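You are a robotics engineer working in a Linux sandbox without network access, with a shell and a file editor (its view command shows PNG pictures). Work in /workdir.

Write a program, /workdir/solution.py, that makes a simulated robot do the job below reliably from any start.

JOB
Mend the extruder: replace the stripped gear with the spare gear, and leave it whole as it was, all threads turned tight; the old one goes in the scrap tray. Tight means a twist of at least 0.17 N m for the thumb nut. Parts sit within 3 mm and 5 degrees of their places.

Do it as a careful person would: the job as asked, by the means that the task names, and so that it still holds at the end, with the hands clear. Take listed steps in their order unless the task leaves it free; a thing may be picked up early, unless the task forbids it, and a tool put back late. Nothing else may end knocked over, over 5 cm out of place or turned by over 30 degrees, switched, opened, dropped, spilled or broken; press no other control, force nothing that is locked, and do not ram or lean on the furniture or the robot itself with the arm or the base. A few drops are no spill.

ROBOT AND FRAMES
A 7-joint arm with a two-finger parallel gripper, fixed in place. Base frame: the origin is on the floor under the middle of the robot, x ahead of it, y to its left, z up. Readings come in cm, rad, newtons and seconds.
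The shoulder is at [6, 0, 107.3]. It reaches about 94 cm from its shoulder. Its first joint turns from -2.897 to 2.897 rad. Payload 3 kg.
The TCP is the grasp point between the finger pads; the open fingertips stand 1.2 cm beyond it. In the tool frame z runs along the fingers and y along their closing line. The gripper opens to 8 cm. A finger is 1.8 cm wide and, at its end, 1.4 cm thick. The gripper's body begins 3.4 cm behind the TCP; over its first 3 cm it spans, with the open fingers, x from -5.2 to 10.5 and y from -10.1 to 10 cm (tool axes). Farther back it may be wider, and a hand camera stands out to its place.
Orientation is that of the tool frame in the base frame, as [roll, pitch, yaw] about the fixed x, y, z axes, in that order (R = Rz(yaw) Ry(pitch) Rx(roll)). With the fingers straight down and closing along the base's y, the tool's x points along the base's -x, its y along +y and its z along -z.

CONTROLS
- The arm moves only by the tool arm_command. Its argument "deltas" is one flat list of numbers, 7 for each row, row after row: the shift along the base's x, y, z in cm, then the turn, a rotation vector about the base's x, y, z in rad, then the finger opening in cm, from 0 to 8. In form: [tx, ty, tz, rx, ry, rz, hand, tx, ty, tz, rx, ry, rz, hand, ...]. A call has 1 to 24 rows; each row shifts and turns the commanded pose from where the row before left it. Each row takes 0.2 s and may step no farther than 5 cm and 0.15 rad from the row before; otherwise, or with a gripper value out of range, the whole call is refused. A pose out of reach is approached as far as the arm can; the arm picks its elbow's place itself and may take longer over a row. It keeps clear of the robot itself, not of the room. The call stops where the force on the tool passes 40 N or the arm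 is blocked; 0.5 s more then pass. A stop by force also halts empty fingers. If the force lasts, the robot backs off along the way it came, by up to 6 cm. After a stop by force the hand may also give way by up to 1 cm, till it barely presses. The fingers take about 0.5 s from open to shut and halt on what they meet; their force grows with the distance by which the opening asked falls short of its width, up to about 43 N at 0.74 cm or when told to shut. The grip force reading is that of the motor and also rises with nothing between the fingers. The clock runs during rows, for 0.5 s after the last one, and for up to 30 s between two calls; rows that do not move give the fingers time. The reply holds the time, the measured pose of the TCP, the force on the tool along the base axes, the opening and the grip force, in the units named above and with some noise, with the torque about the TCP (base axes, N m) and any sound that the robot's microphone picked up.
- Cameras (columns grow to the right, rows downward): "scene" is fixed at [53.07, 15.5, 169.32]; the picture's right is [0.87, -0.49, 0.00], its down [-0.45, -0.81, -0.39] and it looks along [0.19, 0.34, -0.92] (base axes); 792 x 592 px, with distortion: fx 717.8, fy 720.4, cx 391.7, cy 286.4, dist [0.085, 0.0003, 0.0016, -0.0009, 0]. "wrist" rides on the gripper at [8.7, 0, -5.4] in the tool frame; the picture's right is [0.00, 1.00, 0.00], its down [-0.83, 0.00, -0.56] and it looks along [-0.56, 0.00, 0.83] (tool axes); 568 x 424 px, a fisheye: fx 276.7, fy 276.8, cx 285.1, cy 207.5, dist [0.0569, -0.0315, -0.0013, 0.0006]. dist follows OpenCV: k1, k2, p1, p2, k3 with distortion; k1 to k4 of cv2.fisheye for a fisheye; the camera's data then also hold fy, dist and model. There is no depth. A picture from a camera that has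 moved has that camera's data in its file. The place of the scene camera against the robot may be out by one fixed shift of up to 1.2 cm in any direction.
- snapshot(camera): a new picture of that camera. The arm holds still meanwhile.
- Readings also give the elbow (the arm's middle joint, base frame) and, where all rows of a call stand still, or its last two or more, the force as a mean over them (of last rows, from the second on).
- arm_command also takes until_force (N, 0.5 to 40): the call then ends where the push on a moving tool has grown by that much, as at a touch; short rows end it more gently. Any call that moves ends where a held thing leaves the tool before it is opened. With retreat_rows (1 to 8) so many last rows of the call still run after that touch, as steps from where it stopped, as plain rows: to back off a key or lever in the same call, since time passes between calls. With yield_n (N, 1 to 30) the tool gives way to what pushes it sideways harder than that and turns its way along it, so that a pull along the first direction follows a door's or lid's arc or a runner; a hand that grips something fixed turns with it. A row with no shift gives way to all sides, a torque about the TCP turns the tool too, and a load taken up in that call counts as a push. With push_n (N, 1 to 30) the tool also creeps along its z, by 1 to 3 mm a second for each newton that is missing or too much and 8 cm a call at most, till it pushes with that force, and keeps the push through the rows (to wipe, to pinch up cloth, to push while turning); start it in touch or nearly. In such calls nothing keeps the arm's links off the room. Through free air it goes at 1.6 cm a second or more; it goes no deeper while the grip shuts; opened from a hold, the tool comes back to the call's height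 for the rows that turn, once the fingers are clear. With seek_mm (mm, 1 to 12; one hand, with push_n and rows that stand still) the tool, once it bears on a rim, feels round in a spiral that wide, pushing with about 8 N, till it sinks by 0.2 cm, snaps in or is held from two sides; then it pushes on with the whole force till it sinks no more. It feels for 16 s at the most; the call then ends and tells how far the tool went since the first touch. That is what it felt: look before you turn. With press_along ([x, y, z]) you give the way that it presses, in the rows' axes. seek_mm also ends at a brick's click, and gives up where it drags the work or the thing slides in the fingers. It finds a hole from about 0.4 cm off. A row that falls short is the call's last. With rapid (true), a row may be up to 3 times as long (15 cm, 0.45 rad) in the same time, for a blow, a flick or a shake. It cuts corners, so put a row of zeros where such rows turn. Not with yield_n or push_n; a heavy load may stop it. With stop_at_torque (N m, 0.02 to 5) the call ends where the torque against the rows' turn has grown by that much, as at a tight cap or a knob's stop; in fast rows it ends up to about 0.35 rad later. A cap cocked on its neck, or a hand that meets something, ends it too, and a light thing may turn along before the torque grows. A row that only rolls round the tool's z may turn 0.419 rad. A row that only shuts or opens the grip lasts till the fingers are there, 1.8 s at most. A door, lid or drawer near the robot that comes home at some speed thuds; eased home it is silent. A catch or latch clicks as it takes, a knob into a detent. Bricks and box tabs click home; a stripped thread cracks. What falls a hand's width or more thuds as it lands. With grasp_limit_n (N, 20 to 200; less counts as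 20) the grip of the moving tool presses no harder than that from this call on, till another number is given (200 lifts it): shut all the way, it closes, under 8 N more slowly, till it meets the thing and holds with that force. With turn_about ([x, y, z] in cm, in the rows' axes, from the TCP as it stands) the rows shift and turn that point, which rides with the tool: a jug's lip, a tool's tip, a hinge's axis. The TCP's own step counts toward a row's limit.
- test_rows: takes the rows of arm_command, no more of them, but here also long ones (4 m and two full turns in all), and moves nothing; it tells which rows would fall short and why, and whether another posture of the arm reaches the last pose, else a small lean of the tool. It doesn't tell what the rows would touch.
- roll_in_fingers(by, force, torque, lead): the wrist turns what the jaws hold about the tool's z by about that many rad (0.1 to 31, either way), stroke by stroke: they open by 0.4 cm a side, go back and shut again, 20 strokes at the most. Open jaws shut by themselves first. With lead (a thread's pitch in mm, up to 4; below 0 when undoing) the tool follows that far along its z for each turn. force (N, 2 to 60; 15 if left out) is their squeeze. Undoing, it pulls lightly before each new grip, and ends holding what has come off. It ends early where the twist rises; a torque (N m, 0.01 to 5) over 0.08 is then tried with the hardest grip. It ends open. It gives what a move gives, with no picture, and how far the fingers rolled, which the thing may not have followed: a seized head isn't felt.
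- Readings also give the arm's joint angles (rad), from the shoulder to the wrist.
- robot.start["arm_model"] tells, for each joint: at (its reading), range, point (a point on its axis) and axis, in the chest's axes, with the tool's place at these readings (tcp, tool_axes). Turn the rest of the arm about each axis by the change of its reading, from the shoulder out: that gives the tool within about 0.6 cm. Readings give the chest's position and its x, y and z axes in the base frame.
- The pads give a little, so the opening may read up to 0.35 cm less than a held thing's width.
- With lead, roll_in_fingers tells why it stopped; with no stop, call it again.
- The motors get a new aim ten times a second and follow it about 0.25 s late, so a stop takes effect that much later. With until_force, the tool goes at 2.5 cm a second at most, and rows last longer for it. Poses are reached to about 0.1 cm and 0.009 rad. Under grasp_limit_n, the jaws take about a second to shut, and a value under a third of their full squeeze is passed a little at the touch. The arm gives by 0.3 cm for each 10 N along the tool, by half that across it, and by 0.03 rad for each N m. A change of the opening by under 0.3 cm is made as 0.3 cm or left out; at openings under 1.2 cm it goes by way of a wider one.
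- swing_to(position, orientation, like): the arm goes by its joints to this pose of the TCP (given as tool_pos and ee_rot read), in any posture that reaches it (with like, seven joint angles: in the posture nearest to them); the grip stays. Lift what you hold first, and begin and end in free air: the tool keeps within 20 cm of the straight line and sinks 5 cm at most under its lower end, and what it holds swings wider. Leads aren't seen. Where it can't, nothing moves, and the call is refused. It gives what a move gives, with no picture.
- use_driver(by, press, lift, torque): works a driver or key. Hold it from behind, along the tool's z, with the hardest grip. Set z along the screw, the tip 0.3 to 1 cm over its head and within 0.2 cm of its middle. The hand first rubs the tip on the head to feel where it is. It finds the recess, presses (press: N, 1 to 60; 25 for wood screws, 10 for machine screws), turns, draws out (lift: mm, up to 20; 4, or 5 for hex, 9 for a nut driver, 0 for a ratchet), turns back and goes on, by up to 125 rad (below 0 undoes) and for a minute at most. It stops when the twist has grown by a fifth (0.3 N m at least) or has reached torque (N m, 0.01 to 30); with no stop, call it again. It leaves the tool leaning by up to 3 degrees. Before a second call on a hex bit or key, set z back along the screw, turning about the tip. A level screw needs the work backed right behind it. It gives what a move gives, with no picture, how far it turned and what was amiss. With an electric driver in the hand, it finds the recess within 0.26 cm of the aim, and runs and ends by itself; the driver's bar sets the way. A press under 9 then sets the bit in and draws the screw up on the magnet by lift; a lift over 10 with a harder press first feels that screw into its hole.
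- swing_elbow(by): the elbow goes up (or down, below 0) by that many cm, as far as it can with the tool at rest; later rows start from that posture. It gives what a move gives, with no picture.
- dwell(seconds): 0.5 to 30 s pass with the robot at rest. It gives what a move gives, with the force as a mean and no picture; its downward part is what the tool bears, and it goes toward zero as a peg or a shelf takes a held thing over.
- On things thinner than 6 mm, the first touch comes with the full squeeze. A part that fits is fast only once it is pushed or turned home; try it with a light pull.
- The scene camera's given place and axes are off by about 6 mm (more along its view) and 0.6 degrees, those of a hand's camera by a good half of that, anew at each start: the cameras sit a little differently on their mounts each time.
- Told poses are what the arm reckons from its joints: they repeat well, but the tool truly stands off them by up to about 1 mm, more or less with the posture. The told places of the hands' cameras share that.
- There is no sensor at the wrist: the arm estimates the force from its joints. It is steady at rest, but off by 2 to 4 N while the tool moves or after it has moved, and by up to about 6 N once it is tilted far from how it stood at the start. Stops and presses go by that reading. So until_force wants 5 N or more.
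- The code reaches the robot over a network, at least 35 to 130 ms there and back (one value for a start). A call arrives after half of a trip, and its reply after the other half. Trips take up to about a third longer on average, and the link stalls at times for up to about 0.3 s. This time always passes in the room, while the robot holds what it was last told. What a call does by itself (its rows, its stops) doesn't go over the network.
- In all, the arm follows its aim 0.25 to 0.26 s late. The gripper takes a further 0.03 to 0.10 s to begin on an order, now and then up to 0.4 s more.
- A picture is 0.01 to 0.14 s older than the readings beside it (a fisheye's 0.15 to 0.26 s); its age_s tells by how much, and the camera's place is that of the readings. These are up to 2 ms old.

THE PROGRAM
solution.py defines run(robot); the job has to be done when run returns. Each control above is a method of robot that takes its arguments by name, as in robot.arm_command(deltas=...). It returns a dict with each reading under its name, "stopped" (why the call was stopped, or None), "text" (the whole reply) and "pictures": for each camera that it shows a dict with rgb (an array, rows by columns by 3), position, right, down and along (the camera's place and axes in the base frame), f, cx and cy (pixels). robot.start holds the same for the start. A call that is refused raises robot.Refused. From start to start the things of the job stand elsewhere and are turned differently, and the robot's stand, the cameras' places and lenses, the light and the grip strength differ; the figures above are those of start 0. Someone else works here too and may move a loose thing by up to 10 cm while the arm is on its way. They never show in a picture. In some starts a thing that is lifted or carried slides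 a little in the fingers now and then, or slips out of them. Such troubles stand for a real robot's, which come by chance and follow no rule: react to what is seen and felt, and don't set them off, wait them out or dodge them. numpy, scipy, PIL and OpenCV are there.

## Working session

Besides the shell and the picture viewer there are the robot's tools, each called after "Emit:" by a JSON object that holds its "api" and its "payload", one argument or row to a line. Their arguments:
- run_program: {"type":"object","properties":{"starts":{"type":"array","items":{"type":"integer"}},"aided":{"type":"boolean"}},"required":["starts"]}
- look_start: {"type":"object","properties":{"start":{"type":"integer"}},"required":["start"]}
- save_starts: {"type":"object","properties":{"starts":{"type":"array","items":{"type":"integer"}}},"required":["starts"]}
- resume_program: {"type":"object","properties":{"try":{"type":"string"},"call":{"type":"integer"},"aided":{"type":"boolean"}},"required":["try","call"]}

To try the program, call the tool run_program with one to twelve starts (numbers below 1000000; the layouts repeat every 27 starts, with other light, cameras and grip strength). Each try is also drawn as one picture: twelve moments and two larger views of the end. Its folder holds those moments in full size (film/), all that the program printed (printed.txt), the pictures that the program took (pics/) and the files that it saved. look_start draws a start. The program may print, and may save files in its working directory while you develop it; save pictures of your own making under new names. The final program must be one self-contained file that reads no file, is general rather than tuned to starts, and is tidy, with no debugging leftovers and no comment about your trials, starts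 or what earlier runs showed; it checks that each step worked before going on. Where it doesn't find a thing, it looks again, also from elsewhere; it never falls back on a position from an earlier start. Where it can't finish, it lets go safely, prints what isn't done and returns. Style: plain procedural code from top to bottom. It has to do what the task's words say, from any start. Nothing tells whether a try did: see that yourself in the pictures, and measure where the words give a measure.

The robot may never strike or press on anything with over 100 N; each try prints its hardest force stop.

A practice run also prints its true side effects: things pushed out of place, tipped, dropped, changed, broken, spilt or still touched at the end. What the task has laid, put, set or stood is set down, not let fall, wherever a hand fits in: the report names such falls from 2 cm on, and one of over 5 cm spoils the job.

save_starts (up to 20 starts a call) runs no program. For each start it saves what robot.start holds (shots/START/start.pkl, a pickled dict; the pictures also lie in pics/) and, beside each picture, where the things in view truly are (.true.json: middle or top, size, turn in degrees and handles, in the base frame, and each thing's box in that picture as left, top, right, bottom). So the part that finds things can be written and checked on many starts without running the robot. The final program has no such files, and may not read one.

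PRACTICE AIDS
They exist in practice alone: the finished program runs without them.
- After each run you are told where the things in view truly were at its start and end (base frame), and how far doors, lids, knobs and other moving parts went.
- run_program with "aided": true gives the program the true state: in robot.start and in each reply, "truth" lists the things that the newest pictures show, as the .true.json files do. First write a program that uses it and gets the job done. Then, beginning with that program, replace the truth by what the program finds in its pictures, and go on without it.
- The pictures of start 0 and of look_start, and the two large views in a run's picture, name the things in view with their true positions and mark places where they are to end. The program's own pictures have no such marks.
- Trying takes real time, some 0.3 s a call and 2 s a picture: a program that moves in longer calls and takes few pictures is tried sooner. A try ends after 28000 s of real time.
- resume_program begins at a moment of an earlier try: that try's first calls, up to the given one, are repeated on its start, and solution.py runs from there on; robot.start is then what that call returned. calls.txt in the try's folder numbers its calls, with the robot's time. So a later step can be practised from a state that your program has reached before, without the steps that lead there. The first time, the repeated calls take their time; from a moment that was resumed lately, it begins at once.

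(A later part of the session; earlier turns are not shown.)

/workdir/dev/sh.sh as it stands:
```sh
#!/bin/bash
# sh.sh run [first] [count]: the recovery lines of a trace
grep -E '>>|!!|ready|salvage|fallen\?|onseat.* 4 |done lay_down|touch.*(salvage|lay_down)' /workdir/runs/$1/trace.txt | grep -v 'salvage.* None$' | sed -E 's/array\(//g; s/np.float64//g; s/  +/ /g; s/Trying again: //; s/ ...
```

```bash
cd /workdir; cat src/f_finding.py src/h_fallen.py; cat dev/inject.py; cat dev/wrap.py
```

```text
# ---------------------------------------------------------------- finding things

def survey(bearing):
    """Five pictures of the bench round a bearing."""
    rise()
    views = []
    for side, radius, lean in ((0.36, 62, -0.35), (0, 48, -0.2), (-0.36, 62, -0.35), (-0.13, 68, -0.4), (0.13, 68, -0.4)):
        move(polar(radius, bearing + side, 106), bearing + side, lean, rest=3)
        views.append(look())
    return views


def look_round(centre):
    """Four pictures of a place, from all sides."""
    rise()
    views = []
    for turn in (-1.5, -0.1, 1.4, 2.9):
        place = centre[:2] - 2 * unit(bearing_of(centre) + turn)
        radius = np.clip(radius_of(place), 42, 77.5 - 4.5 * np.cos(turn))
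        move(polar(radius, bearing_of(place), 92), bearing_of(centre) + turn, -0.2, 8.0, rest=3)
        views.append(look())
    straighten()
    return views


def calibrate(stand):
    """Look at the stand from five sides, and find its pose together with the error of the camera's mount."""
    bearing, shape, views = bearing_of(stand), shape_of("stand"), []
    for turn, lean, z, back in ((0, -0.2, 96, 1), (-1.25, 0, 92, 1), (0, 0, 92, 0), (1.25, 0, 92, 1), (1.25, -0.2, 96, 2)):
        move(polar(min(radius_of(stand) - back, 77 + 15 * lean), bearing, z), bearing + turn, lean, rest=3)
        views.append(look())
    stand = best_pose(views[::4], "stand", poses_round(stand, 1.8, 0.6), 5)
    both_ways = [fit_pose(views[1:4], "stand", stand + (0, 0, 0, turn), (8, 5))[0] for turn in (0, np.pi)]
    values = [*best_pose(views, "stand", both_ways, 3.5), 0, 0, 0, 0, 0, 0]
    for blurs in ((5, 5, 3.5, 3.5, 2, 2), (3.5, 2, 2, 1.2, 1.2)):
        values, shares = fit(views, shape, lambda view, values: seen_from(view, frame(values[:4]), values[4:]),
                             values, [1, 1, 0, 0.1, 0.3, 0.3, 0.6, 0.006, 0.006, 0.006], blurs)
    if shares.min() < 0.4:
        return []
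    state["at"]["stand"], state["mount"] = values[:4], values[4:]
    return views


def get_to_know_bench():
    """Find the stand, calibrate the hand camera on it, and map what is round it."""
    scene = make_view(state["robot"].start["pictures"]["scene"])
    bearings = [bearing_of(pose) for pose, _ in spot([scene], *PATCHES["stand"], SHOULDER, 100)[:1]]
    bearings += [0.8, 0.1, 1.5, -0.6, -1.3]
    for _ in range(8):
        bearing = bearings.pop(0) if bearings else 0.4
        unfold(bearing)
        views = survey(bearing)
        for stand, score in spot(views, *PATCHES["stand"], polar(68, bearing, TABLE), 35)[:1]:
            if score > 0.25 and abs(wrap(bearing_of(stand) - bearing)) > 0.2:
                bearings.insert(0, bearing_of(stand))
            elif score > 0.25:
                close_views = calibrate(stand)
                if close_views:
                    map_bench(views + close_views, stand)
                if state["edge"]:
                    for name in ("spare gear", "tray"):
                        pick_out(views, name)
                    return
                bearings.insert(0, bearing_of(stand) + 0.05)
    raise Trouble("the extruder was not found")


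def is_another(name, pose):
    """Whether a place is that of some other thing."""
    return any(other != name and np.linalg.norm(pose[:2] - place[:2]) < (4.0 if other == "stand" else 1.2)
               for other, place in state["at"].items())


def pick_out(views, name, tried=()):
    """Take the likeliest place of a thing in a survey for its place, until a close look tells."""
    best = 0.2
    for pose, score in spot(views, *PATCHES[name], state["grid"].mean((0, 1)), 45):
        score -= 0.3 * sum(np.linalg.norm(pose[:2] - place[:2]) < 2 for place in tried)
        on_table = pose[:2] @ state["edge"][0] > state["edge"][1] - 2.5
        if score > best and on_table and radius_of(pose) < 92 and not is_another(name, pose):
            best, state["at"][name] = score, pose


def held_pose(view):
    """Where the held part ought to be when a view is taken."""
    heading = view["hand"][3]
    return np.array([*(view["hand"][:3] - grip_offset(state["held"], heading, state["lean"])), heading - state["hold"]])


def colour_shown(view, name, matrix):
    """How much of a thing's colour a view shows where that is supposed to be."""
    covered = (paint(view, shape_of(name), seen_from(view, matrix)) > 0) & (view["usable"] > 0)
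    return likeness(view, PATCHES[name][0])[covered].sum() / max(covered.sum(), 100)


def sight(view, name):
    """Note where a close view shows a thing, at or near its last place. Returns whether it does."""
    last = state["at"][name]
    view = among_others(view, name, max(prism[2] for prism in placed(shape_of(name), last)))
    period, step = TURNS.get(name, (1, 1))
    for rough in [last] + [pose for pose, _ in spot([view], *PATCHES[name], last, 12)]:
        pose = fit_pose([view], name, rough, (6, 4, 3.5))[0]
        if rough is not last or step < 0.1:
            pose = best_pose([view], name, [pose + (0, 0, 0, turn) for turn in np.arange(0, period, step)], 1.5)
        pose, share = fit_pose([view], name, pose, (2, 2, 1.2, 1.2))
        if share > 0.33 and colour_shown(view, name, frame(pose)) > 0.15 and not is_another(name, pose):
            note(name, pose)
            return True
    return False


def find(name):
    """See a thing from straight above; where it is not at its last place, survey the bench. Returns whether it is seen."""
    tried = []
    for aside in (0.0, 0.15, -0.3, 0.3, None):
        if name in state["at"]:
            last = state["at"][name]
            travel(polar(np.clip(radius_of(last) - 3, 40, 76), bearing_of(last), CARRY), bearing_of(last), 0.0, None)
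            if sight(look(), name):
                return True
            tried.append(last)
        if aside is not None:
            centre = state["grid"].mean((0, 1))
            views = survey(bearing_of(centre) + aside)
            map_bench(views, centre)
            pick_out(views, name, tried)
    if tried:
        state["at"][name] = tried[0]
    return False


def need(name):
    if not find(name):
        raise Trouble(f"the {name} was not found")


# ---------------------------------------------------------------- parts that have fallen
# A fallen part may lie any way up, so its pose is a matrix.

REVERSIBLE = ("cover", "spacer", "bearing")
LEANS = np.array([-1.0, -0.9, -0.75, -0.6, -0.45, -0.3, -0.15, 0.0, 0.15, 0.3, 0.4])


def toothless(name):
    return [(disc(np.linalg.norm(outline, axis=1).mean()) if len(outline) > 60 else outline, *rest)
            for outline, *rest in SHAPES[name]]


def widest_of(name):
    """The middle of a part's widest prism, and the width of that."""
    outline, low, high, _, _ = max(toothless(name), key=lambda prism: prism[0].max())
    return UP * (low + high) / 2, 2 * outline[:, 1].max()


def tilt_of(name, axis):
    return np.arccos(np.clip(abs(axis[2]) if name in REVERSIBLE else axis[2], -1, 1))


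def upright_pose(matrix):
    return np.array([*matrix[:2, 3], TABLE, np.arctan2(matrix[1, 0], matrix[0, 0])])


def lies_over(name, place, half_size):
    pose = state["at"][name]
    return (abs(turned(place[:2] - pose[:2], -pose[3])) < half_size).all()


def in_tray(place):
    return lies_over("tray", place, (4.2, 4.7))


def rested(name, matrix):
    """A pose near the table, with the part's lowest point put on what lies beneath that."""
    corners, matrix = corners_of(SHAPES[name], matrix), matrix.copy()
    lowest = corners[corners[:, 2].argmin()]
    if lowest[2] < TABLE + 2:
        floor = 0.8 if lies_over("stand", lowest, (8.5, 5.0)) else TRAY_FLOOR * in_tray(lowest)
        matrix[2, 3] += TABLE + floor - lowest[2]
    return matrix


def share_of(views, name, matrix, blur):
    """How well a pose suits the three views that it suits best."""
    return np.sort([compare(view, toothless(name), seen_from(view, matrix), blur)[0] for view in views])[-3:].mean()


def fit_freely(views, name, matrix, blurs, shift=(1, 1, 1), turn=0.4):
    middle = widest_of(name)[0]
    twist = fit(views, toothless(name), lambda view, twist: seen_from(view, matrix @ nudge(twist, middle)),
                np.zeros(6), [*shift, turn, turn, turn / 2 * (name == "cover")], blurs)[0]
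    return matrix @ nudge(twist, middle)


def height_on_seat(views, name):
    """How far over its seat the views show a part on its axle or stud; None if they do not show it there."""
    seat = seat_of(name)
    views = [among_others(view, name, seat[2] + 2.5) for view in views]
    matrix = max((frame((*(seat + z * UP), state["at"]["stand"][3])) for z in (0, 0.5, 1, 1.5, 2)),
                 key=lambda matrix: share_of(views, name, matrix, 3.5))
    matrix = fit_freely(views, name, matrix, (3.5, 2, 2), (0.1, 0.1, 0.5), 0.02)
    shown = share_of(views, name, matrix, 2) > 0.35 and max(colour_shown(view, name, matrix) for view in views) > 0.3
    return max(matrix[2, 3] - seat[2], 0) if shown and np.linalg.norm(matrix[:2, 3] - seat[:2]) < 0.4 else None


def unaccounted(view, colour):
    """A view in which a colour counts only as far as the known things do not account for it."""
    known, alike = among_others(view, None, np.inf)["backdrop"][1::3, 1::3], likeness(view, colour)
    usual = np.bincount(known.ravel(), (alike * view["usable"]).ravel()) / (np.bincount(known.ravel(), view["usable"].ravel()) + 1)
    usual[0] = 0
    return dict(view, **{colour: np.clip(alike - ndimage.maximum_filter(usual[known], 5), 0, 1).astype(np.float32)})


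def likely_places(views, name, centre, reach):
    """Rough poses of patches of a part's colour at any height, the likeliest first."""
    colour, _, half_size, rounding = PATCHES[name]
    views, found = [unaccounted(view, colour) for view in views], []
    for z in (0.8, 1.8, 3, 4.5, 6.3, 7.5, 9, 10.5):
        for pose, score in spot(views, colour, z, half_size, rounding, centre, reach):
            cluttered = state["heights"][tuple(cells(pose)[::-1])] > 0
            distance = np.linalg.norm(pose[:2] - centre[:2])
            if radius_of(pose) < 92 and pose[:2] @ state["edge"][0] > state["edge"][1] - 2:
                found.append((pose + (0, 0, z, 0), score - 0.5 * cluttered - 0.2 * distance / reach))
    poses = []
    for pose, _ in sorted(found, key=lambda found: -found[1]):
        if all(np.linalg.norm((pose - other)[:3] * (1, 1, 0.4)) > 1 + rounding for other in poses):
            poses.append(pose)
    return poses


def fit_fallen(views, name, rough):
    """The pose, any way up, in which a part near a rough place suits the views best; and how well it does.

    In doubt, it is not upside down, and only a gear rests aslant.
    """
    def likeliest(matrices, blur):
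        tilts = np.array([tilt_of(name, matrix[:3, 2]) for matrix in matrices])
        oddness = 0.1 * np.sin(2 * tilts) ** 2 * ("gear" not in name) + 0.06 * (tilts > 2.9)
        return matrices[np.argmax([share_of(views, name, matrix, blur) for matrix in matrices] - oddness)]

    def tipped(matrix, tilt, way):
        return matrix @ nudge(np.array([0, 0, 0, *(tilt * unit(way + np.pi / 2)), 0]), middle)

    views = [among_others(view, name, max(rough[2], TABLE + 2.5 * in_tray(rough))) for view in views]
    middle = widest_of(name)[0]
    start = frame(rough - (*middle, 0))
    if name == "cover":
        tips = {0: [0], 0.4: [0, np.pi], 0.6: [np.pi / 2, -np.pi / 2]}
    else:
        ways = np.arange(0, 2 * np.pi, np.pi / 6)
        tips = {0: [0], np.pi / 4: ways, np.pi / 2: ways, 3 * np.pi / 4: ways, np.pi: [0]}
        start = fit_freely(views, name, start, (8, 6, 5), turn=0)
    starts = [likeliest([tipped(start, tilt, way) for way in ways], 2.5) for tilt, ways in tips.items()]
    best = likeliest([rested(name, fit_freely(views, name, matrix, (5, 3.5, 3.5, 2))) for matrix in starts], 1.6)
    both_ways = [rested(name, fit_freely(views, name, matrix, (3.5, 2, 2, 2))) for matrix in (best, tipped(best, np.pi, 0))]
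    best = likeliest([fit_freely(views, name, matrix, (2, 1.2), (1, 1, 0), 0) for matrix in both_ways], 1.2)
    return best, share_of(views, name, best, 2)


def make_out(views, name, centre):
    """The pose of a fallen part in the views of a place, or None."""
    best = (None, 0.33)
    for rough in likely_places(views, name, centre, 16)[:6]:
        matrix, share = fit_fallen(views, name, rough)
        in_the_open = not lies_over("stand", matrix[:3, 3], (10.0, 6.5))
        coloured = np.mean([colour_shown(view, name, matrix) for view in views]) > 0.15
        if share > max(best[1], 0.5 * in_the_open) and coloured:
            best = (matrix, share)
        if best[1] > 0.65:
            break
    return best[0]


def locate(name):
    """The pose of the fallen part, sought round its last place and then all over the bench; None if it is on its seat."""
    tried, centre = [], state["grid"].mean((0, 1))
    for aside in (0.0, 0.0, 0.3, -0.3, 0.15, -0.15, 0.0, 0.0):
        place = state["fallen"]
        views = look_round(place)
        raised = height_on_seat(views, name) if np.linalg.norm(place[:2] - seat_of(name)[:2]) < 12 else None
        if raised is not None:
            state["fitted"][name], state["raised"][name], state["fallen"] = 0.0, raised, None
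            return None
        matrix = make_out(views, name, place)
        if matrix is None:
            tried.append(place)
            poses = likely_places(survey(bearing_of(centre) + aside), name, centre, 45) + [seat_of(name), place]
            state["fallen"] = max(poses, key=lambda pose: all(np.linalg.norm(pose[:2] - old[:2]) > 5 for old in tried))[:3]
            continue
        state["fallen"] = matrix[:3, 3]
        if np.linalg.norm(matrix[:2, 3] - place[:2]) < 6:
            return matrix
    raise Trouble(f"the {name} fell and was not found")


def plan_salvage(name, matrix, room, margin):
    """The place, heading, lean and opening for gripping a fallen part, and whether that grip can right it.

    A grip across its width can; any other one serves to take the part to where there is room for that.
    """
    axis, best = matrix[:3, 2], (-np.inf, None)
    by_small_wheel = name in ("stripped gear", "spare gear") and axis[2] > 0.95
    middle, width = (1.6 * UP, GRIPS[name][1]) if by_small_wheel else widest_of(name)
    middle = matrix[:3] @ (*middle, 1)
    shifts, depths = np.reshape(np.meshgrid([-6.2, -3, 0, 3, 6.2] if name == "cover" else [0], np.arange(-0.4, 0.7, 0.1)), (2, -1))
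    tips = middle + shifts[:, None] * matrix[:3, 0] - depths[:, None] * UP
    for heading in np.arange(0, 2 * np.pi, np.pi / 24):
        closing = tool_axes(heading)[:, 1]
        skew = abs(matrix[:3, 0 if name == "cover" else 2] @ closing)
        across = skew < 0.3
        ends = np.array([-width, width]) / 2 if across else (corners_of(SHAPES[name], matrix) - middle) @ closing
        for lean in LEANS if np.ptp(ends) < 6.5 else ():
            axes = tool_axes(heading, lean)
            tilt = min(tilt_of(name, tool_axes(0, other) @ axes.T @ axis) for other in LEANS[1:]) if across else np.pi
            places = tips - 1.2 * axes[:, 2] + closing * (ends.min() + ends.max()) / 2
            bite = depths + 0.45 * abs(axis[2]) + 0.6 * abs(np.sin(lean))
            for gap in (1.4, 0.8):
                free = clearance(room, places - 0.1 * UP, heading, lean, np.ptp(ends) + gap)
                score = (np.minimum(free, 1.5) + gap + 2 * np.minimum(bite, 0.7) - 4 * max(tilt, 0.2)
                         - 4 * skew * np.sqrt(abs(1 - skew ** 2)) - 0.5 * abs(lean) - 0.1 * abs(shifts))
                score[(free < margin) | (bite < 0.25) | ~within_reach(places, heading, lean)] = -np.inf
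                if score.max() > best[0]:
                    best = (score.max(), (places[score.argmax()], heading, lean, np.ptp(ends) + gap, across))
    return best[1]


def salvage(name, matrix):
    """Take a fallen part up from wherever it lies.

    The map errs on the high side, so where it leaves no room the hand feels its way into less.
    """
    clear_map(name, upright_pose(matrix))
    for tallest, margin in ((np.inf, 0.4), (7, 0.4), (7, -0.6), (2, -0.6)):
        plan = plan_salvage(name, matrix, free_room(name, headroom=0, tallest=tallest), margin)
        if plan:
            break
    else:
        raise Trouble(f"the hand cannot get at the fallen {name}")
    place, heading, lean, opening, across = plan
    travel(np.array([*place[:2], max(place[2] + 3, CARRY - 1)]), heading, lean, opening)
    grasp(name, place, (GRIPS[name][1] - 0.5 if across else 0.6, opening - 0.3))
    axes = tool_axes(heading, lean)
    state.update(held=name, hold=0.0, rightable=across)
    state["in hand"] = np.c_[axes.T @ matrix[:3, :3], axes.T @ (matrix[:3, 3] - place)]
    if feel_to(max(place[2] + 3, CARRY), 12):
        raise Mishap(f"the {name} sticks on its way up")


def lay_down(name):
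    """Set the salvaged part down on bare table, so nearly upright that it rights itself, if the grip allows that."""
    def touch_height(lean):
        return TABLE - corners_of(SHAPES[name], tool_axes(0, lean) @ state["in hand"])[:, 2].min()

    def tilt(lean):
        return tilt_of(name, tool_axes(0, lean) @ state["in hand"][:, 2]) if state["rightable"] else 1 + abs(lean - state["lean"])

    def cost(lean):
        gap = max(lowest_height(lean) - touch_height(lean), 0)
        return max(tilt(lean), 0.45) + 0.05 * tilt(lean) + 0.2 * gap + 9 * (gap > 1.5)

    for lean in sorted(LEANS, key=cost):
        plan = plan_parking(name, lean, (tool_axes(0, lean) @ state["in hand"])[0, 3], 12 * (tilt(lean) > 0.2))
        if plan:
            break
    else:
        raise Trouble(f"there is no room on the table for the {name}")
    place, heading = plan
    height = max(touch_height(lean), lowest_height(lean))
    travel(np.array([*place[:2], height + 4]), heading, lean, None)
    feel_for_table(height, 1.5)
    state["held"], state["fallen"] = None, place + tool_axes(heading, lean) @ state["in hand"][:, 3]
    set_grip(min(state["reading"]["grip_width"] + 2.0, 8.0))
    straighten()


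def stands_ready(name, matrix):
    """Whether a fallen part stands upright on the table where it can be taken as usual; if so, its place is noted."""
    if tilt_of(name, matrix[:3, 2]) > 0.2 or corners_of(SHAPES[name], matrix)[:, 2].min() > TABLE + 0.1:
        return False
    note(name, upright_pose(matrix))
    plan = plan_grip(name)
    if plan and (not plan[2] or name == "cover") and find(name):
        return True
    del state["at"][name]
    return False


def retrieve(name):
    """Find a part that has fallen, and see to it that it stands upright on bare table."""
    for _ in range(10):
        if state["held"]:
            lay_down(name)
        matrix = locate(name)
        if matrix is None:
            take_off(name)
            return park(name)
        if stands_ready(name, matrix):
            return state.update(fallen=None)
        salvage(name, matrix)
    raise Trouble(f"the {name} does not stand upright")


# ======== injected slips
_follow = follow
_inj = {'rng': None, 'held': None, 'left': np.inf}
def follow(waypoints, **options):
    if _inj['rng'] is None and abs(state['mount'][0]) > 0: _inj['rng'] = np.random.default_rng(int(abs(state['mount'][0]) * 1e6))
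    if state['held'] != _inj['held']:
        _inj['held'] = state['held']; rng = _inj['rng']
        small = state['held'] in ('first nut', 'second nut', 'spacer', 'bearing')
        _inj['left'] = rng.uniform(0, 26) if state['held'] and state['fallen'] is None and rng.random() < (0.45 if small else 0.35) else np.inf
    if state['held'] and np.isfinite(_inj['left']):
        p = state['aim']
        for k, w in enumerate(waypoints):
            _inj['left'] -= np.linalg.norm(w[0] - p) * (1 if w[0][2] > 87 else 0.3); p = w[0]
            if _inj['left'] < 0:
                _inj['left'] = np.inf
                if k and _follow(waypoints[:k], **options): return 'x'
                name, state['held'] = state['held'], None
                _follow([(*w[:3], min(state['reading']['grip_width'] + 1.6, 8))] * 4); _follow([(*w[:3], 0)])
                state['held'] = name
                s = state['at']['stand']; _say('>> INJECT', name, turned(p[:2] - s[:2], -s[3]).round(1), 'z %.1f' % p[2])
                if has_slipped(): raise Mishap('slip')
                return _follow(waypoints[k:], **options)
    return _follow(waypoints, **options)
_print2 = print
def print(*a):
    _say('>>', *a)
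    if not a[0].startswith('Trying'): _print(*a)

# ======== dev wrapper
import pickle as _pk, time as _time, traceback as _tb, sys as _sys, copy as _copy
LOG = []; _out = []
NM = {'first nut': 'thumb nut', 'second nut': 'thumb nut', 'cover': 'gear cover', 'spacer': 'axle spacer', 'bearing': 'thrust bearing', 'tray': 'scrap tray', 'stand': 'extruder stand'}
def _stack():
    f = _sys._getframe(2); names = []
    while f:
        n = f.f_code.co_name
        if n in globals() and not n.startswith('_') and n not in ('run', 'mend', 'follow', 'bring', 'persist'): names.append(n + (':' + f.f_locals['name'] if isinstance(f.f_locals.get('name'), str) and n in ('take_off', 'pick_up', 'park', 'scrap', 'put_on', 'find') else ''))
        f = f.f_back
    return '/'.join(names[::-1])
def _say(*a):
    _out.append('%d %.0fs ' % (len(LOG) - 1, state['reading']['time_s']) + ' '.join(str(x) for x in a))
def _snap_state():
    return _copy.deepcopy({k: v for k, v in state.items() if k not in ('robot', 'reading', 'grid', 'heights')})
class Proxy:
    def __init__(s, robot):
        s._r = robot; s.start = robot.start; s.Refused = robot.Refused; LOG.append(('start', robot.start)); s.truth = robot.start.get('truth', [])
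    def __getattr__(s, name):
        f = getattr(s._r, name)
        def call(**kw):
            r = f(**kw)
            q = dict(r); q['call'] = (name, kw); q.pop('text', None)
            if name == 'snapshot':
                q['state'] = _snap_state()
                q['pictures'] = {c: dict(p, rgb=cv2.imencode('.png', p['rgb'])[1]) for c, p in r['pictures'].items()}
            for k in ('chest position', 'chest axes'): q.pop(k, None)
            LOG.append((_stack(), q))
            if r.get('truth'): s.truth = r['truth']
            odd = {k: v for k, v in r.items() if k not in _KNOWN and not k.startswith('stopped in')}
            if odd or (r.get('stopped') and 'as was asked' not in r['stopped'] and 'amount asked' not in r['stopped']): _say('!!', LOG[-1][0], r.get('stopped'), odd)
            return r
        return call
_KNOWN = ['stopped', 'text', 'time_s', 'tool_pos', 'ee_rot', 'ft_force', 'torque', 'grip_width', 'finger_force', 'joint angles', 'elbow', "joints allow a turn about the tool's z of", 'chest position', 'chest axes', 'truth', 'pictures', 'mean force', 'stops so far', 'taken']
def truth(name, near=None):
    T = [t for t in state['robot'].truth if t['name'] == NM.get(name, name) and 'centre' in t]
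    if not T: return None
    t = min(T, key=lambda t: 0 if near is None else np.linalg.norm(np.array(t['centre'][:2]) - near[:2]))
    return np.array([*t['centre'][:2], t['foot_top_z'][0], np.radians(t['yaw']), t.get('tilt', 0)])
def _spy(fn, after):
    f = globals()[fn]
    def _w(*a, **k):
        r = f(*a, **k); after(r, *a, **k); return r
    globals()[fn] = _w
_last = {}
def _a_fit(r, views, name, guess, blurs, *a): _last['share'] = r[1]
def _a_sight(r, view, name):
    p = state['at'][name]; t = truth(name, p)
    e = '' if t is None else 'err %s yaw %.1f tilt %s' % (turned(p[:2] - t[:2], -view['hand'][3]).round(2), np.degrees(wrap(p[3] - t[3], TURNS.get(name, (1e-9,))[0])), t[4])
    _say('sight', name, 'OK' if r else 'FAILED', 'z %.0f share %.2f' % (view['hand'][2], _last['share']), p.round(2), e)
_spy('fit_pose', _a_fit); _spy('sight', _a_sight)
def _tt(name, near):
    T = [t for t in state['robot'].truth if t['name'] == NM.get(name, name) and 'centre' in t]
    if not T: return ''
    t = min(T, key=lambda t: np.linalg.norm(np.array(t['centre'][:2]) - near[:2])); return 'TRUE %s foot %s tilt %s' % (t['centre'], t['foot_top_z'][0], t.get('tilt'))
def _a_share(r, *a): _last['sh'] = r
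_spy('share_of', _a_share)
_spy('height_on_seat', lambda r, v, name: _say('onseat', name, len(v), r if r is None else round(r, 2), 'share %.2f' % _last['sh'], _tt(name, seat_of(name))))
_spy('fit_fallen', lambda r, v, name, p: _say('fallen?', name, p.round(1), '->', (r[0] @ (*widest_of(name)[0], 1))[:3].round(1), 'tilt %.0f share %.2f' % (np.degrees(np.arccos(r[0][2, 2])), r[1]), _tt(name, p)))
_spy('plan_salvage', lambda r, name, m, room, margin: _say('salvage', name, margin, r and (r[0].round(1), np.round(r[1:], 2))))
_spy('calibrate', lambda r, s: _say('calib', len(r), (state['mount'] * [1, 1, 1, 1e3, 1e3, 1e3]).round(2)))
_spy('feel_to', lambda r, z, *a: r and _say('touch', _stack(), 'goal %.2f' % z, state['tcp'], state['reading']['ft_force']))
_spy('plan_parking', lambda r, *a: _say('parking', a[0], r and (r[0].round(1), '%.2f lean %.2f' % (r[1], a[1]))))
_spy('stands_ready', lambda r, name, m: _say('ready?', name, r))
for _n in ('take_off', 'pick_up', 'park', 'scrap', 'put_on', 'undo_nut', 'do_up_nut', 'thread_on', 'retrieve', 'lay_down'):
    _spy(_n, lambda r, name, _n=_n: _say('done', _n, name, r if r is not None else '', state['tcp'], 'share %.2f' % _last['share'] if _n == 'scrap' else ''))
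_print = print
def print(*a):
    _say('>>', *a); _print(*a)
_run = run
def run(robot):
    np.set_printoptions(precision=2, suppress=True, linewidth=200)
    t0 = _time.time()
    try:
        _run(Proxy(robot))
    finally:
        _pk.dump(LOG, open('log.pkl', 'wb')); open('trace.txt', 'w').write('\n'.join(_out) + '\n')
        _print('real %.0f cpu %.0f sim %.0f calls %d' % (_time.time() - t0, _time.process_time(), state['reading']['time_s'], len(LOG)))
```

```bash
cd /workdir; dev/sh.sh 027_start238 1 200 | tail -45
```

```text
543 997s onseat cover 4 None share -1.63 TRUE [33.2, 52.2, 76.4] tilt 0
543 997s fallen? cover [33. 52.4 76.8 3. ] -> [33.1 52.3 76.5] tilt 5 share 0.84 TRUE [33.2, 52.2, 76.4] tilt 0
553 1025s fallen? cover [33.1 52.2 76.8 3. ] -> [33.2 52.2 76.4] tilt 2 share 0.90 TRUE [33.2, 52.2, 76.4] tilt 0
553 1025s ready? cover False
553 1025s salvage cover 0.4 ([39.7, 50.8, 77.6]), [2.88, 0.4 , 4.4 , 1. ]))
577 1078s done lay_down cover [49.89 57.01 91.01] 
586 1093s fallen? cover [57.8 60.6 76.8 0.3] -> [57.5 60.4 76.4] tilt 1 share 0.89 TRUE [57.5, 60.4, 76.4] tilt 0
590 1105s ready? cover True
621 1156s >> the cover has to be gripped anew.
642 1192s !! put_on:cover/over_seat/travel/move None {'heard': 'thud'}
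643 1196s >> INJECT cover [ 4.4 -8.2] z 91.0
643 1196s >> slip.
655 1211s onseat cover 4 None share -0.58 TRUE [37.7, 56.6, 76.4] tilt 0
655 1211s fallen? cover [37.7 56.8 76.8 3. ] -> [37.7 56.6 76.6] tilt 5 share 0.88 TRUE [37.7, 56.6, 76.4] tilt 0
655 1211s ready? cover False
655 1211s salvage cover 0.4 ([44.2, 55.6, 77.6]), [ 6.15, -0.3 , 4.4 , 1. ]))
681 1275s done lay_down cover [49.88 57.1 90.9 ] 
691 1295s fallen? cover [57.5 60.6 76.8 0.3] -> [57.4 60.4 76.4] tilt 0 share 0.90 TRUE [57.5, 60.4, 76.4] tilt 0
695 1307s ready? cover True
726 1359s >> the cover has to be gripped anew.
747 1394s !! put_on:cover/over_seat/travel/move None {'heard': 'thud'}
748 1397s >> INJECT cover [13.7 -6.9] z 91.0
748 1397s >> slip.
760 1413s fallen? cover [47. 56.8 76.8 3.1] -> [47.1 56.8 76.4] tilt 0 share 0.87 TRUE [47.1, 56.8, 76.4] tilt 0
760 1413s ready? cover False
760 1413s salvage cover 0.4 ([44.4, 57.1, 77.6]), [3.01, 0.3 , 4.4 , 1. ]))
784 1463s done lay_down cover [50.98 56.2 91.1 ] 
794 1482s fallen? cover [55. 58.1 76.8 2.9] -> [55.4 58. 76.4] tilt 179 share 0.90 TRUE [55.4, 58.0, 76.4] tilt 0
798 1495s ready? cover True
817 1522s !! put_on:cover/over_seat/travel/move None {'heard': 'thud'}
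818 1525s >> INJECT cover [16.9 -6.5] z 91.0
818 1525s >> slip.
830 1541s fallen? cover [50.3 57.5 76.8 2.8] -> [50.3 57.5 76.4] tilt 1 share 0.90 TRUE [50.4, 57.5, 76.4] tilt 0
834 1555s ready? cover True
865 1609s >> the cover has to be gripped anew.
933 1713s >> the cover has to be gripped anew.
954 1746s >> INJECT cover [20.2 -5.1] z 88.7
954 1746s >> slip.
966 1765s fallen? cover [52. 58.9 76.8 1.6] -> [52.1 58.8 76.4] tilt 0 share 0.91 TRUE [52.1, 58.8, 76.4] tilt 0
970 1779s ready? cover True
1036 1876s >> the cover has to be gripped anew.
1104 1977s >> the cover has to be gripped anew.
1172 2078s >> the cover has to be gripped anew.
1172 2078s >> Giving up: the same step went wrong again and again.
1174 2083s >> Not done: the first nut is not fitted; the second nut is not fitted; the cover is not fitted; the second nut is not tight; the first nut is not tight.
```

```bash
cd /workdir; grep -n -E 'cover' runs/027_start238/trace.txt | sed -E 's/array\(//g; s/np.float64//g; s/  +/ /g' | cut -c1-190 | tail -60 | head -48
```

```text
197:920 1687s touch put_on:cover/thread_on goal 85.75 [32.45 64.78 87.05] [3.9, -1.0, 1.0]
198:921 1688s done thread_on cover [32.44 64.75 87.33] 
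199:922 1690s parking cover ([52.5, 58.8, 77.4]), '1.57 lean 0.00')
200:933 1713s sight cover OK z 83 share 0.74 [52.43 58.81 76. 1.57] err [0.01 0.07] yaw 180.0 tilt 0.0
201:933 1713s done park cover [52.5 58.75 83.25] 
202:933 1713s >> Trying again: the cover has to be gripped anew.
203:939 1722s sight cover OK z 91 share 0.80 [52.43 58.83 76. 1.57] err [-0.02 0.08] yaw 179.9 tilt 0.0
204:944 1730s sight cover OK z 83 share 0.73 [52.44 58.83 76. 1.57] err [0.03 0.06] yaw 180.0 tilt 0.0
205:951 1741s done pick_up cover [52.44 58.85 77.3 ] 
206:954 1746s >> INJECT cover [20.2 -5.1] z 88.7
208:966 1765s fallen? cover [52. 58.9 76.8 1.6] -> [52.1 58.8 76.4] tilt 0 share 0.91 TRUE [52.1, 58.8, 76.4] foot 76.0 tilt 0
209:970 1779s sight cover OK z 91 share 0.81 [52.05 58.79 76. 1.63] err [-0.04 0.04] yaw 179.2 tilt 0.0
210:970 1779s ready? cover True
211:970 1779s done retrieve cover [50.24 56.45 91.05] 
212:974 1783s sight cover OK z 91 share 0.81 [52.06 58.8 76. 1.63] err [-0.03 0.03] yaw 179.2 tilt 0.0
213:979 1791s sight cover OK z 83 share 0.73 [52.07 58.8 76. 1.63] err [0. 0.03] yaw 179.3 tilt 0.0
214:986 1802s done pick_up cover [52.09 58.8 77.26] 
216:999 1824s touch put_on:cover/thread_on goal 85.75 [32.5 64.75 87.02] [1.2, 0.9, -1.3]
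217:1003 1828s touch put_on:cover/thread_on goal 85.75 [32.61 64.81 87.05] [0.8, 1.0, -1.5]
218:1007 1833s touch put_on:cover/thread_on goal 85.75 [32.5 64.76 87.04] [2.4, 0.6, -1.1]
219:1011 1837s touch put_on:cover/thread_on goal 85.75 [32.54 64.81 87.04] [2.1, 0.4, 0.4]
220:1015 1842s touch put_on:cover/thread_on goal 85.75 [32.5 64.76 87.06] [-0.4, 0.4, -0.4]
221:1019 1846s touch put_on:cover/thread_on goal 85.75 [32.62 64.81 87.05] [-0.6, 1.3, 0.7]
222:1023 1851s touch put_on:cover/thread_on goal 85.75 [32.5 64.73 87.03] [0.6, 2.0, -0.1]
223:1024 1851s done thread_on cover [32.49 64.74 87.38] 
224:1025 1854s parking cover ([52.5, 58.8, 77.4]), '1.57 lean 0.00')
225:1036 1876s sight cover OK z 83 share 0.73 [52.52 58.7 76. 1.57] err [ 0. -0.02] yaw -179.9 tilt 0.0
226:1036 1876s done park cover [52.55 58.74 83.25] 
227:1036 1876s >> Trying again: the cover has to be gripped anew.
228:1042 1885s sight cover OK z 91 share 0.81 [52.51 58.71 76. 1.57] err [ 0.01 -0. ] yaw 180.0 tilt 0.0
229:1047 1893s sight cover OK z 83 share 0.73 [52.51 58.68 76. 1.57] err [-0.02 -0.01] yaw -179.9 tilt 0.0
230:1054 1904s done pick_up cover [52.48 58.7 77.38] 
232:1067 1926s touch put_on:cover/thread_on goal 85.75 [32.51 64.81 87.12] [0.2, -0.1, 0.8]
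233:1071 1930s touch put_on:cover/thread_on goal 85.75 [32.61 64.8 87.11] [0.8, 0.9, 1.3]
234:1075 1934s touch put_on:cover/thread_on goal 85.75 [32.49 64.76 87.12] [2.7, -0.2, -0.2]
235:1079 1939s touch put_on:cover/thread_on goal 85.75 [32.49 64.79 87.12] [2.1, -0.1, 1.2]
236:1083 1943s touch put_on:cover/thread_on goal 85.75 [32.47 64.73 87.1 ] [0.7, 1.0, 0.9]
237:1087 1948s touch put_on:cover/thread_on goal 85.75 [32.64 64.74 87.1 ] [0.5, 0.9, 0.2]
238:1091 1952s touch put_on:cover/thread_on goal 85.75 [32.46 64.76 87.17] [2.8, 0.2, -2.0]
239:1092 1953s done thread_on cover [32.45 64.77 87.54] 
240:1093 1955s parking cover ([52.5, 58.8, 77.4]), '1.57 lean 0.00')
241:1104 1977s sight cover OK z 83 share 0.74 [52.11 58.83 76. 1.57] err [ 0.03 -0.01] yaw 179.8 tilt 0.0
242:1104 1977s done park cover [52.57 58.77 83.23] 
243:1104 1977s >> Trying again: the cover has to be gripped anew.
244:1110 1986s sight cover OK z 91 share 0.79 [52.1 58.85 76. 1.56] err [0.04 0.04] yaw 179.6 tilt 0.0
245:1115 1994s sight cover OK z 83 share 0.71 [52.11 58.85 76. 1.57] err [ 0.05 -0.01] yaw 179.7 tilt 0.0
246:1122 2005s done pick_up cover [52.13 58.83 77.33] 
248:1135 2026s touch put_on:cover/thread_on goal 85.75 [32.46 64.73 87.03] [0.5, 0.4, -1.0]
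```

```bash
cd /workdir; cat src/c_models.py | sed -n 1,135p
```

```text
# ---------------------------------------------------------------- the shapes of the things
# A shape is a list of upright prisms: (outline, low, high, name of the top, name of the side).

def disc(radius, at=(0, 0), corners=24):
    return at + radius * unit(np.arange(corners) * 2 * np.pi / corners).T


def slab(half_x, half_y, rounding, at=(0, 0)):
    """A rectangle with round corners; its sides have many points, as the fisheye bends them."""
    points = []
    for quarter, (a, b) in enumerate([(half_x, half_y), (half_y, half_x)] * 2):
        side = np.c_[np.full(9, a), np.linspace(rounding - b, b - rounding, 9)]
        corner = (a - rounding, b - rounding) + rounding * unit(np.linspace(0, np.pi / 2, 6)[1:-1]).T
        points.append(turned(np.vstack([side, corner]), quarter * np.pi / 2))
    return np.vstack(points) + at


def wheel(teeth, first=0.0):
    """A gear's outline; its first tooth lies so many pitches from the x axis."""
    pitch_radius = 0.075 * teeth
    flank = [(-0.18, -0.14), (0.0, -0.11), (0.15, -0.04), (0.15, 0.04), (0.0, 0.11), (-0.18, 0.14)]
    return np.array([(pitch_radius + out) * unit((k + first) * 2 * np.pi / teeth + across / pitch_radius)
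                     for k in range(teeth) for out, across in flank])


def mark(outline, z, name):
    return outline, z, z, name, name


def placed(shape, pose):
    return [(turned(outline, pose[3]) + pose[:2], low + pose[2], high + pose[2], top, side)
            for outline, low, high, top, side in shape]


def gear_shape(colour):
    return [(wheel(28, 0.5), 0, 1.0, colour, colour + " side"), (wheel(12), 1.0, 2.0, colour + " top", colour + " flank"),
            mark(disc(0.24), 0, "bore"), mark(disc(0.24), 2.0, "bore")]


def stand_shape():
    shape = [(slab(8.5, 5.0, 0.8), 0, 0.8, "base", "base side"),
             (slab(7.8, 3.6, 0.62), 5.15, PLATE, "plate", "plate side"),
             (disc(0.2, (-0.79, 0), 12), PLATE, 9.8, "post", "axle"),
             (disc(0.3, (2.53, 0), 12), PLATE, 9.8, "post", "axle")]
    for x in (-1, 1):
        shape += [(disc(0.58, (6.4 * x, 0), 6), PLATE, 9.1, "post", "post side"),
                  (disc(0.3, (6.4 * x, 0), 12), 9.1, 11.0, "post", "stud"),
                  (slab(0.57, 1.1, 0.05, (3.38, 2.4 * x)), PLATE, 6.47, "plate", "guide"),
                  (slab(0.35, 0.5, 0.05, (3.38, 4.0 * x)), 5.75, 6.35, "fitting", "fitting")]
        for y in (-1, 1):
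            screw, ring = (7.0 * x, 2.8 * y), (-3.81 + 1.55 * x, 1.55 * y)
            shape += [(disc(0.5, screw, 8), 0.8, 5.1, "leg", "leg"),
                      (disc(0.29, screw, 12), PLATE, 5.74, "screw", "screw side"),
                      mark(disc(0.13, screw, 12), 5.74, "socket"),
                      mark(disc(0.23, ring, 12), PLATE, "ring"), mark(disc(0.14, ring, 12), PLATE, "plate")]
    return shape


NUT = [(disc(0.85), 0, 0.4, "nut", "nut side"), (disc(1.18), 0.4, 1.4, "nut", "nut side"),
       mark(disc(0.37), 0, "bore"), mark(disc(0.37), 1.4, "bore")]
SHAPES = {
    "stand": stand_shape(),
    "tray": [(slab(4.5, 5.0, 0.7), 0, 2.5, "rim", "tray side"), mark(slab(4.15, 4.65, 0.4), 2.5, "inside")],
    "pinion": [(wheel(12), 0, 1.0, "pinion", "pinion side"), (disc(0.65), 1.0, 1.9, "pinion", "pinion side")],
    "first nut": NUT,
    "second nut": NUT,
    "cover": [(slab(7.6, 1.5, 1.0), 0, 0.8, "cover", "cover side"), mark(disc(0.78, (-3.81, 0)), 0.8, "window")],
    "spacer": [(disc(0.7), 0, 1.4, "spacer", "spacer side"), mark(disc(0.26), 1.4, "bore")],
    "bearing": [(disc(1.1), 0, 0.9, "steel", "steel side"), mark(disc(0.88), 0.9, "seal"),
                mark(disc(0.58), 0.9, "steel"), mark(disc(0.38), 0.9, "bore")],
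    "drive gear": [(disc(0.72), 0, 1.0, "hob", "hob side"), (wheel(32, 0.5), 1.0, 2.0, "drive", "drive side"),
                   (disc(0.8), 2.0, 2.5, "drive", "drive side"), mark(disc(0.36), 0, "bore"), mark(disc(0.36), 2.5, "bore")],
    "stripped gear": gear_shape("brown"),
    "spare gear": gear_shape("white"),
}

FACES = {face: number + 1 for number, face in enumerate(
    sorted({face for shape in SHAPES.values() for prism in shape for face in prism[3:]}))}

# Where each part sits: along the stand, and its foot over the table.
SEATS = {"pinion": (-3.81, PLATE), "stripped gear": (-0.79, PLATE), "spare gear": (-0.79, PLATE),
         "drive gear": (2.53, PLATE), "spacer": (-0.79, 7.6), "bearing": (2.53, 8.1), "cover": (0.0, 9.1),
         "first nut": (-6.4, 9.9), "second nut": (6.4, 9.9)}

# How each thing shows from afar: a colour, the height of that, and its outline's half size and rounding.
PATCHES = {"stand": ("yellow", PLATE, (7.8, 3.6), 0.6), "tray": ("red", 1.5, (4.5, 5.0), 0.7),
           "first nut": ("brass", 0.9, (1.2, 1.2), 1.2), "second nut": ("brass", 0.9, (1.2, 1.2), 1.2),
           "cover": ("black", 0.6, (7.6, 1.5), 1.0), "spacer": ("blue", 0.8, (0.8, 0.8), 0.8),
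           "bearing": ("steel", 0.8, (1.1, 1.1), 1.1), "drive gear": ("red", 1.6, (2.4, 2.4), 2.4),
           "stripped gear": ("brown", 1.0, (2.1, 2.1), 2.1), "spare gear": ("white", 1.0, (2.1, 2.1), 2.1)}

# The turn after which a thing is the same again, and the steps in which its turn is sought. Round things have none.
TURNS = {"stand": (2 * np.pi, np.pi), "tray": (np.pi, np.pi / 2), "cover": (2 * np.pi, np.pi),
         "drive gear": (np.pi / 16, np.pi / 64), "stripped gear": (np.pi / 2, np.pi / 60),
         "spare gear": (np.pi / 2, np.pi / 60)}

# How each part is held: the TCP over its foot, its width between the pads, and the opening to clear it.
GRIPS = {"first nut": (1.55, 2.3, 3.6), "second nut": (1.55, 2.3, 3.6), "cover": (1.35, 2.95, 4.4),
         "spacer": (1.4, 1.35, 3.0), "bearing": (1.35, 2.13, 3.6), "drive gear": (2.5, 5.03, 6.4),
         "stripped gear": (2.4, 2.0, 3.2), "spare gear": (2.4, 2.0, 3.4)}


def shape_of(name, without=None):
    """A thing's shape as it is now: the stand comes with the parts that sit on it."""
    shape = SHAPES[name]
    if name == "stand":
        for part, turn in state["fitted"].items():
            if part != without:
                shape = shape + placed(SHAPES[part], (SEATS[part][0], 0, SEATS[part][1], turn))
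    return shape


def seat_of(name):
    x, y, _, yaw = state["at"]["stand"]
    return np.array([*((x, y) + SEATS[name][0] * unit(yaw)), TABLE + SEATS[name][1]])


# ---------------------------------------------------------------- fitting shapes to pictures

def frame(pose):
    matrix = np.eye(4)
    matrix[:3, :3], matrix[:3, 3] = Rotation.from_euler("z", pose[3]).as_matrix(), pose[:3]
    return matrix


def nudge(twist, pivot):
    """The matrix of a shift and a turn about a pivot."""
    matrix = np.eye(4)
    matrix[:3, :3] = Rotation.from_rotvec(twist[3:]).as_matrix()
    matrix[:3, 3] = twist[:3] + pivot - matrix[:3, :3] @ pivot
    return matrix


def seen_from(view, matrix, mount=None):
```

```bash
cd /workdir; for r in 238 234 219; do echo == $r; grep -E 'sight (cover|stand)|thread_on cover|INJECT cover|ready\? cover' runs/027_start$r/trace.txt | sed -E 's/array\(//g; s/np.float64//g; s/  +/ /g' | grep -v 'sight stand' | cut -c1-130 | head -24; done; ls runs/027_start238 runs/027_start238/film
```

```text
== 238
155 347s sight cover OK z 83 share 0.83 [38.42 50.83 76. -0.78] err [ 0.01 -0.04] yaw 0.0 tilt 0.0
512 947s sight cover OK z 91 share 0.81 [38.37 50.83 76. -0.79] err [0.01 0.04] yaw -0.0 tilt 0.0
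517 957s sight cover OK z 83 share 0.83 [38.43 50.83 76. -0.79] err [-0. -0.05] yaw -0.0 tilt 0.0
530 976s >> INJECT cover [ 0.7 -4. ] z 91.0
553 1025s ready? cover False
590 1105s sight cover OK z 91 share 0.78 [57.52 60.4 76. 0.26] err [ 0.01 -0.02] yaw 179.7 tilt 0.0
590 1105s ready? cover True
594 1109s sight cover OK z 91 share 0.81 [57.53 60.39 76. 0.26] err [ 0.02 -0.03] yaw 179.7 tilt 0.0
601 1122s sight cover OK z 84 share 0.71 [57.47 60.42 76. 0.25] err [ 0.02 -0.02] yaw 179.6 tilt 0.0
621 1156s sight cover OK z 83 share 0.77 [53.47 57.76 76. -0.27] err [ 0.04 -0.05] yaw 179.5 tilt 0.0
627 1168s sight cover OK z 91 share 0.80 [53.54 57.74 76. -0.27] err [ 0.06 -0.01] yaw 179.6 tilt 0.0
632 1177s sight cover OK z 83 share 0.65 [53.49 57.77 76. -0.27] err [-0.03 0.06] yaw 179.6 tilt 0.0
643 1196s >> INJECT cover [ 4.4 -8.2] z 91.0
655 1211s ready? cover False
695 1307s sight cover OK z 91 share 0.79 [57.45 60.4 76. 0.25] err [-0.03 0.04] yaw 0.1 tilt 0.0
695 1307s ready? cover True
699 1311s sight cover OK z 91 share 0.81 [57.45 60.39 76. 0.25] err [-0.05 0.03] yaw 0.1 tilt 0.0
706 1324s sight cover OK z 84 share 0.73 [57.43 60.38 76. 0.24] err [0.07 0.01] yaw -0.1 tilt 0.0
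726 1359s sight cover OK z 83 share 0.79 [53.54 57.83 76. -0.26] err [ 0.07 -0.02] yaw -0.9 tilt 0.0
732 1371s sight cover OK z 91 share 0.81 [53.56 57.81 76. -0.26] err [-0.02 0.04] yaw -0.9 tilt 0.0
737 1380s sight cover OK z 83 share 0.66 [53.54 57.84 76. -0.26] err [-0.07 0.02] yaw -0.8 tilt 0.0
748 1397s >> INJECT cover [13.7 -6.9] z 91.0
760 1413s ready? cover False
798 1495s sight cover OK z 91 share 0.81 [55.41 57.98 76. -0.27] err [-0.01 -0.02] yaw -0.2 tilt 0.0
== 234
234 489s >> INJECT cover [ 1.4 -9.8] z 91.0
250 524s sight cover OK z 91 share 0.76 [59.05 43.11 76. 2.05] err [ 0.27 -0.08] yaw -1.4 tilt 4.0
250 524s ready? cover True
716 1302s sight cover OK z 91 share 0.76 [59.08 43.11 76. 2.05] err [ 0.29 -0.09] yaw -2.5 tilt 4.0
721 1312s sight cover OK z 83 share 0.71 [58.77 42.97 76. 2.09] err [-0.02 0.04] yaw -0.2 tilt 4.0
733 1333s >> INJECT cover [-0. -7.1] z 91.0
745 1350s ready? cover False
765 1404s ready? cover False
785 1457s ready? cover False
806 1511s ready? cover False
827 1564s ready? cover False
848 1617s ready? cover False
869 1670s ready? cover False
890 1723s ready? cover False
911 1776s ready? cover False
932 1829s ready? cover False
953 1881s ready? cover False
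== 219
155 367s sight cover OK z 83 share 0.82 [43.42 50.88 76. 5.5 ] err [-0.03 -0. ] yaw 0.4 tilt 0.0
635 1211s sight cover OK z 91 share 0.79 [43.14 50.29 76. 5.63] err [ 0.01 -0.04] yaw -0.2 tilt 0.0
640 1221s sight cover OK z 83 share 0.84 [43.14 50.31 76. 5.63] err [-0.03 -0.03] yaw -0.2 tilt 0.0
650 1237s >> INJECT cover [ 13.6 -11.7] z 84.2
667 1274s sight cover OK z 91 share 0.79 [43.14 50.24 76. -0.66] err [-0.02 -0.07] yaw -0.6 tilt 0.0
667 1274s ready? cover True
671 1278s sight cover OK z 91 share 0.78 [43.16 50.27 76. -0.65] err [ 0.01 -0.07] yaw -0.4 tilt 0.0
676 1288s sight cover OK z 83 share 0.81 [43.17 50.29 76. -0.65] err [-0.06 -0.04] yaw -0.4 tilt 0.0
686 1304s >> INJECT cover [ 13.6 -11.7] z 86.5
703 1339s sight cover OK z 91 share 0.76 [43.35 50.53 76. 2.44] err [-0.08 -0. ] yaw 179.6 tilt 0.0
703 1339s ready? cover True
707 1343s sight cover OK z 91 share 0.75 [43.41 50.52 76. 2.44] err [-0.06 -0.05] yaw 179.6 tilt 0.0
712 1353s sight cover OK z 83 share 0.80 [43.43 50.57 76. 2.44] err [-0.04 0. ] yaw 179.6 tilt 0.0
723 1372s >> INJECT cover [ 5.1 -8.8] z 91.0
736 1392s ready? cover False
773 1478s sight cover OK z 91 share 0.81 [46.63 51.94 76. 0.8 ] err [-0.03 -0.06] yaw 179.8 tilt 0.0
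773 1478s ready? cover True
777 1482s sight cover OK z 91 share 0.82 [46.61 51.92 76. 0.8 ] err [-0.05 -0.06] yaw 179.8 tilt 0.0
784 1496s sight cover OK z 84 share 0.64 [46.57 51.92 76. 0.8 ] err [0.07 0.04] yaw 179.7 tilt 0.0
798 1528s >> INJECT cover [ 13.6 -11. ] z 91.0
814 1557s sight cover OK z 91 share 0.80 [42.48 51.08 76. -0.65] err [-0.03 0. ] yaw -0.2 tilt 0.0
814 1557s ready? cover True
818 1561s sight cover OK z 91 share 0.78 [42.47 51.1 76. -0.65] err [-0.02 0.02] yaw -0.2 tilt 0.0
823 1571s sight cover OK z 83 share 0.84 [42.5 51.14 76. -0.65] err [ 0.02 -0.03] yaw -0.1 tilt 0.0
runs/027_start238:
calls.txt
film
film.png
log.pkl
pics
printed.txt
solution.py
trace.txt

runs/027_start238/film:
00_0s.png
01_76s.png
02_127s.png
03_207s.png
04_323s.png
05_502s.png
06_690s.png
07_901s.png
08_1123s.png
09_1387s.png
10_1710s.png
11_2083s.png
```

```bash
cd /workdir; ls dev; cat dev/calls.py
```

```text
bench.py
calls.py
cam.py
data.py
e1.py
e10.py
e11.py
e12.py
e13.py
e2.py
e3.py
e4.py
e5.py
e6.py
e7.py
e8.py
e9.py
env.py
fk.py
h.py
inject.py
l.py
lib0.py
lib1.py
mk2.py
mkb.py
mkl.py
mont.py
r12.sh
s1.py
sh.sh
t10.py
t11.py
t12.py
t13.py
t14.py
t15.py
t16.py
t17.py
t18.py
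t19.py
t2.py
t20.py
t21.py
t22.py
t23.py
t24.py
t25.py
t26.py
t27.py
t3.py
t4.py
t5.py
t6.py
t7.py
t8.py
t9.py
t_edge.py
wrap.py
import sys,pickle,numpy as np
np.set_printoptions(precision=2,suppress=True,linewidth=220)
run,a,b=sys.argv[1],int(sys.argv[2]),int(sys.argv[3]); names=sys.argv[4:]
L=pickle.load(open(f'/workdir/runs/{run}/log.pkl','rb'))
last=None
for i in range(a,min(b+1,len(L))):
    t,r=L[i]
    c=r.get('call',('',{})); kw=dict(c[1]); d=np.array(kw.pop('deltas',[0]*7)).reshape(-1,7)
    s=f"{i} {r.get('time_s',0):.1f} {t.split('/')[-1]:10s} n{len(d)} d{d[:,:3].sum(0)} r{d[:,5].sum():.2f} o{d[-1,6]:.1f} "
    if 'tool_pos' in r: s+=f"p{np.array(r['tool_pos'])} yaw{r['ee_rot'][2]:.2f} F{np.array(r['ft_force'])} Tz{r['torque'][2]:.2f} g{r['grip_width']} {(r.get('stopped') or '')[:34]} {r.get('heard','')}"
    for n in names:
        for q in r.get('truth',[]):
            if n in q['name'] and 'centre' in q: s+=f" | {q['name'][:6]} {q['centre']} y{q['yaw']} t{q.get('tilt')}"
    print(s)
```

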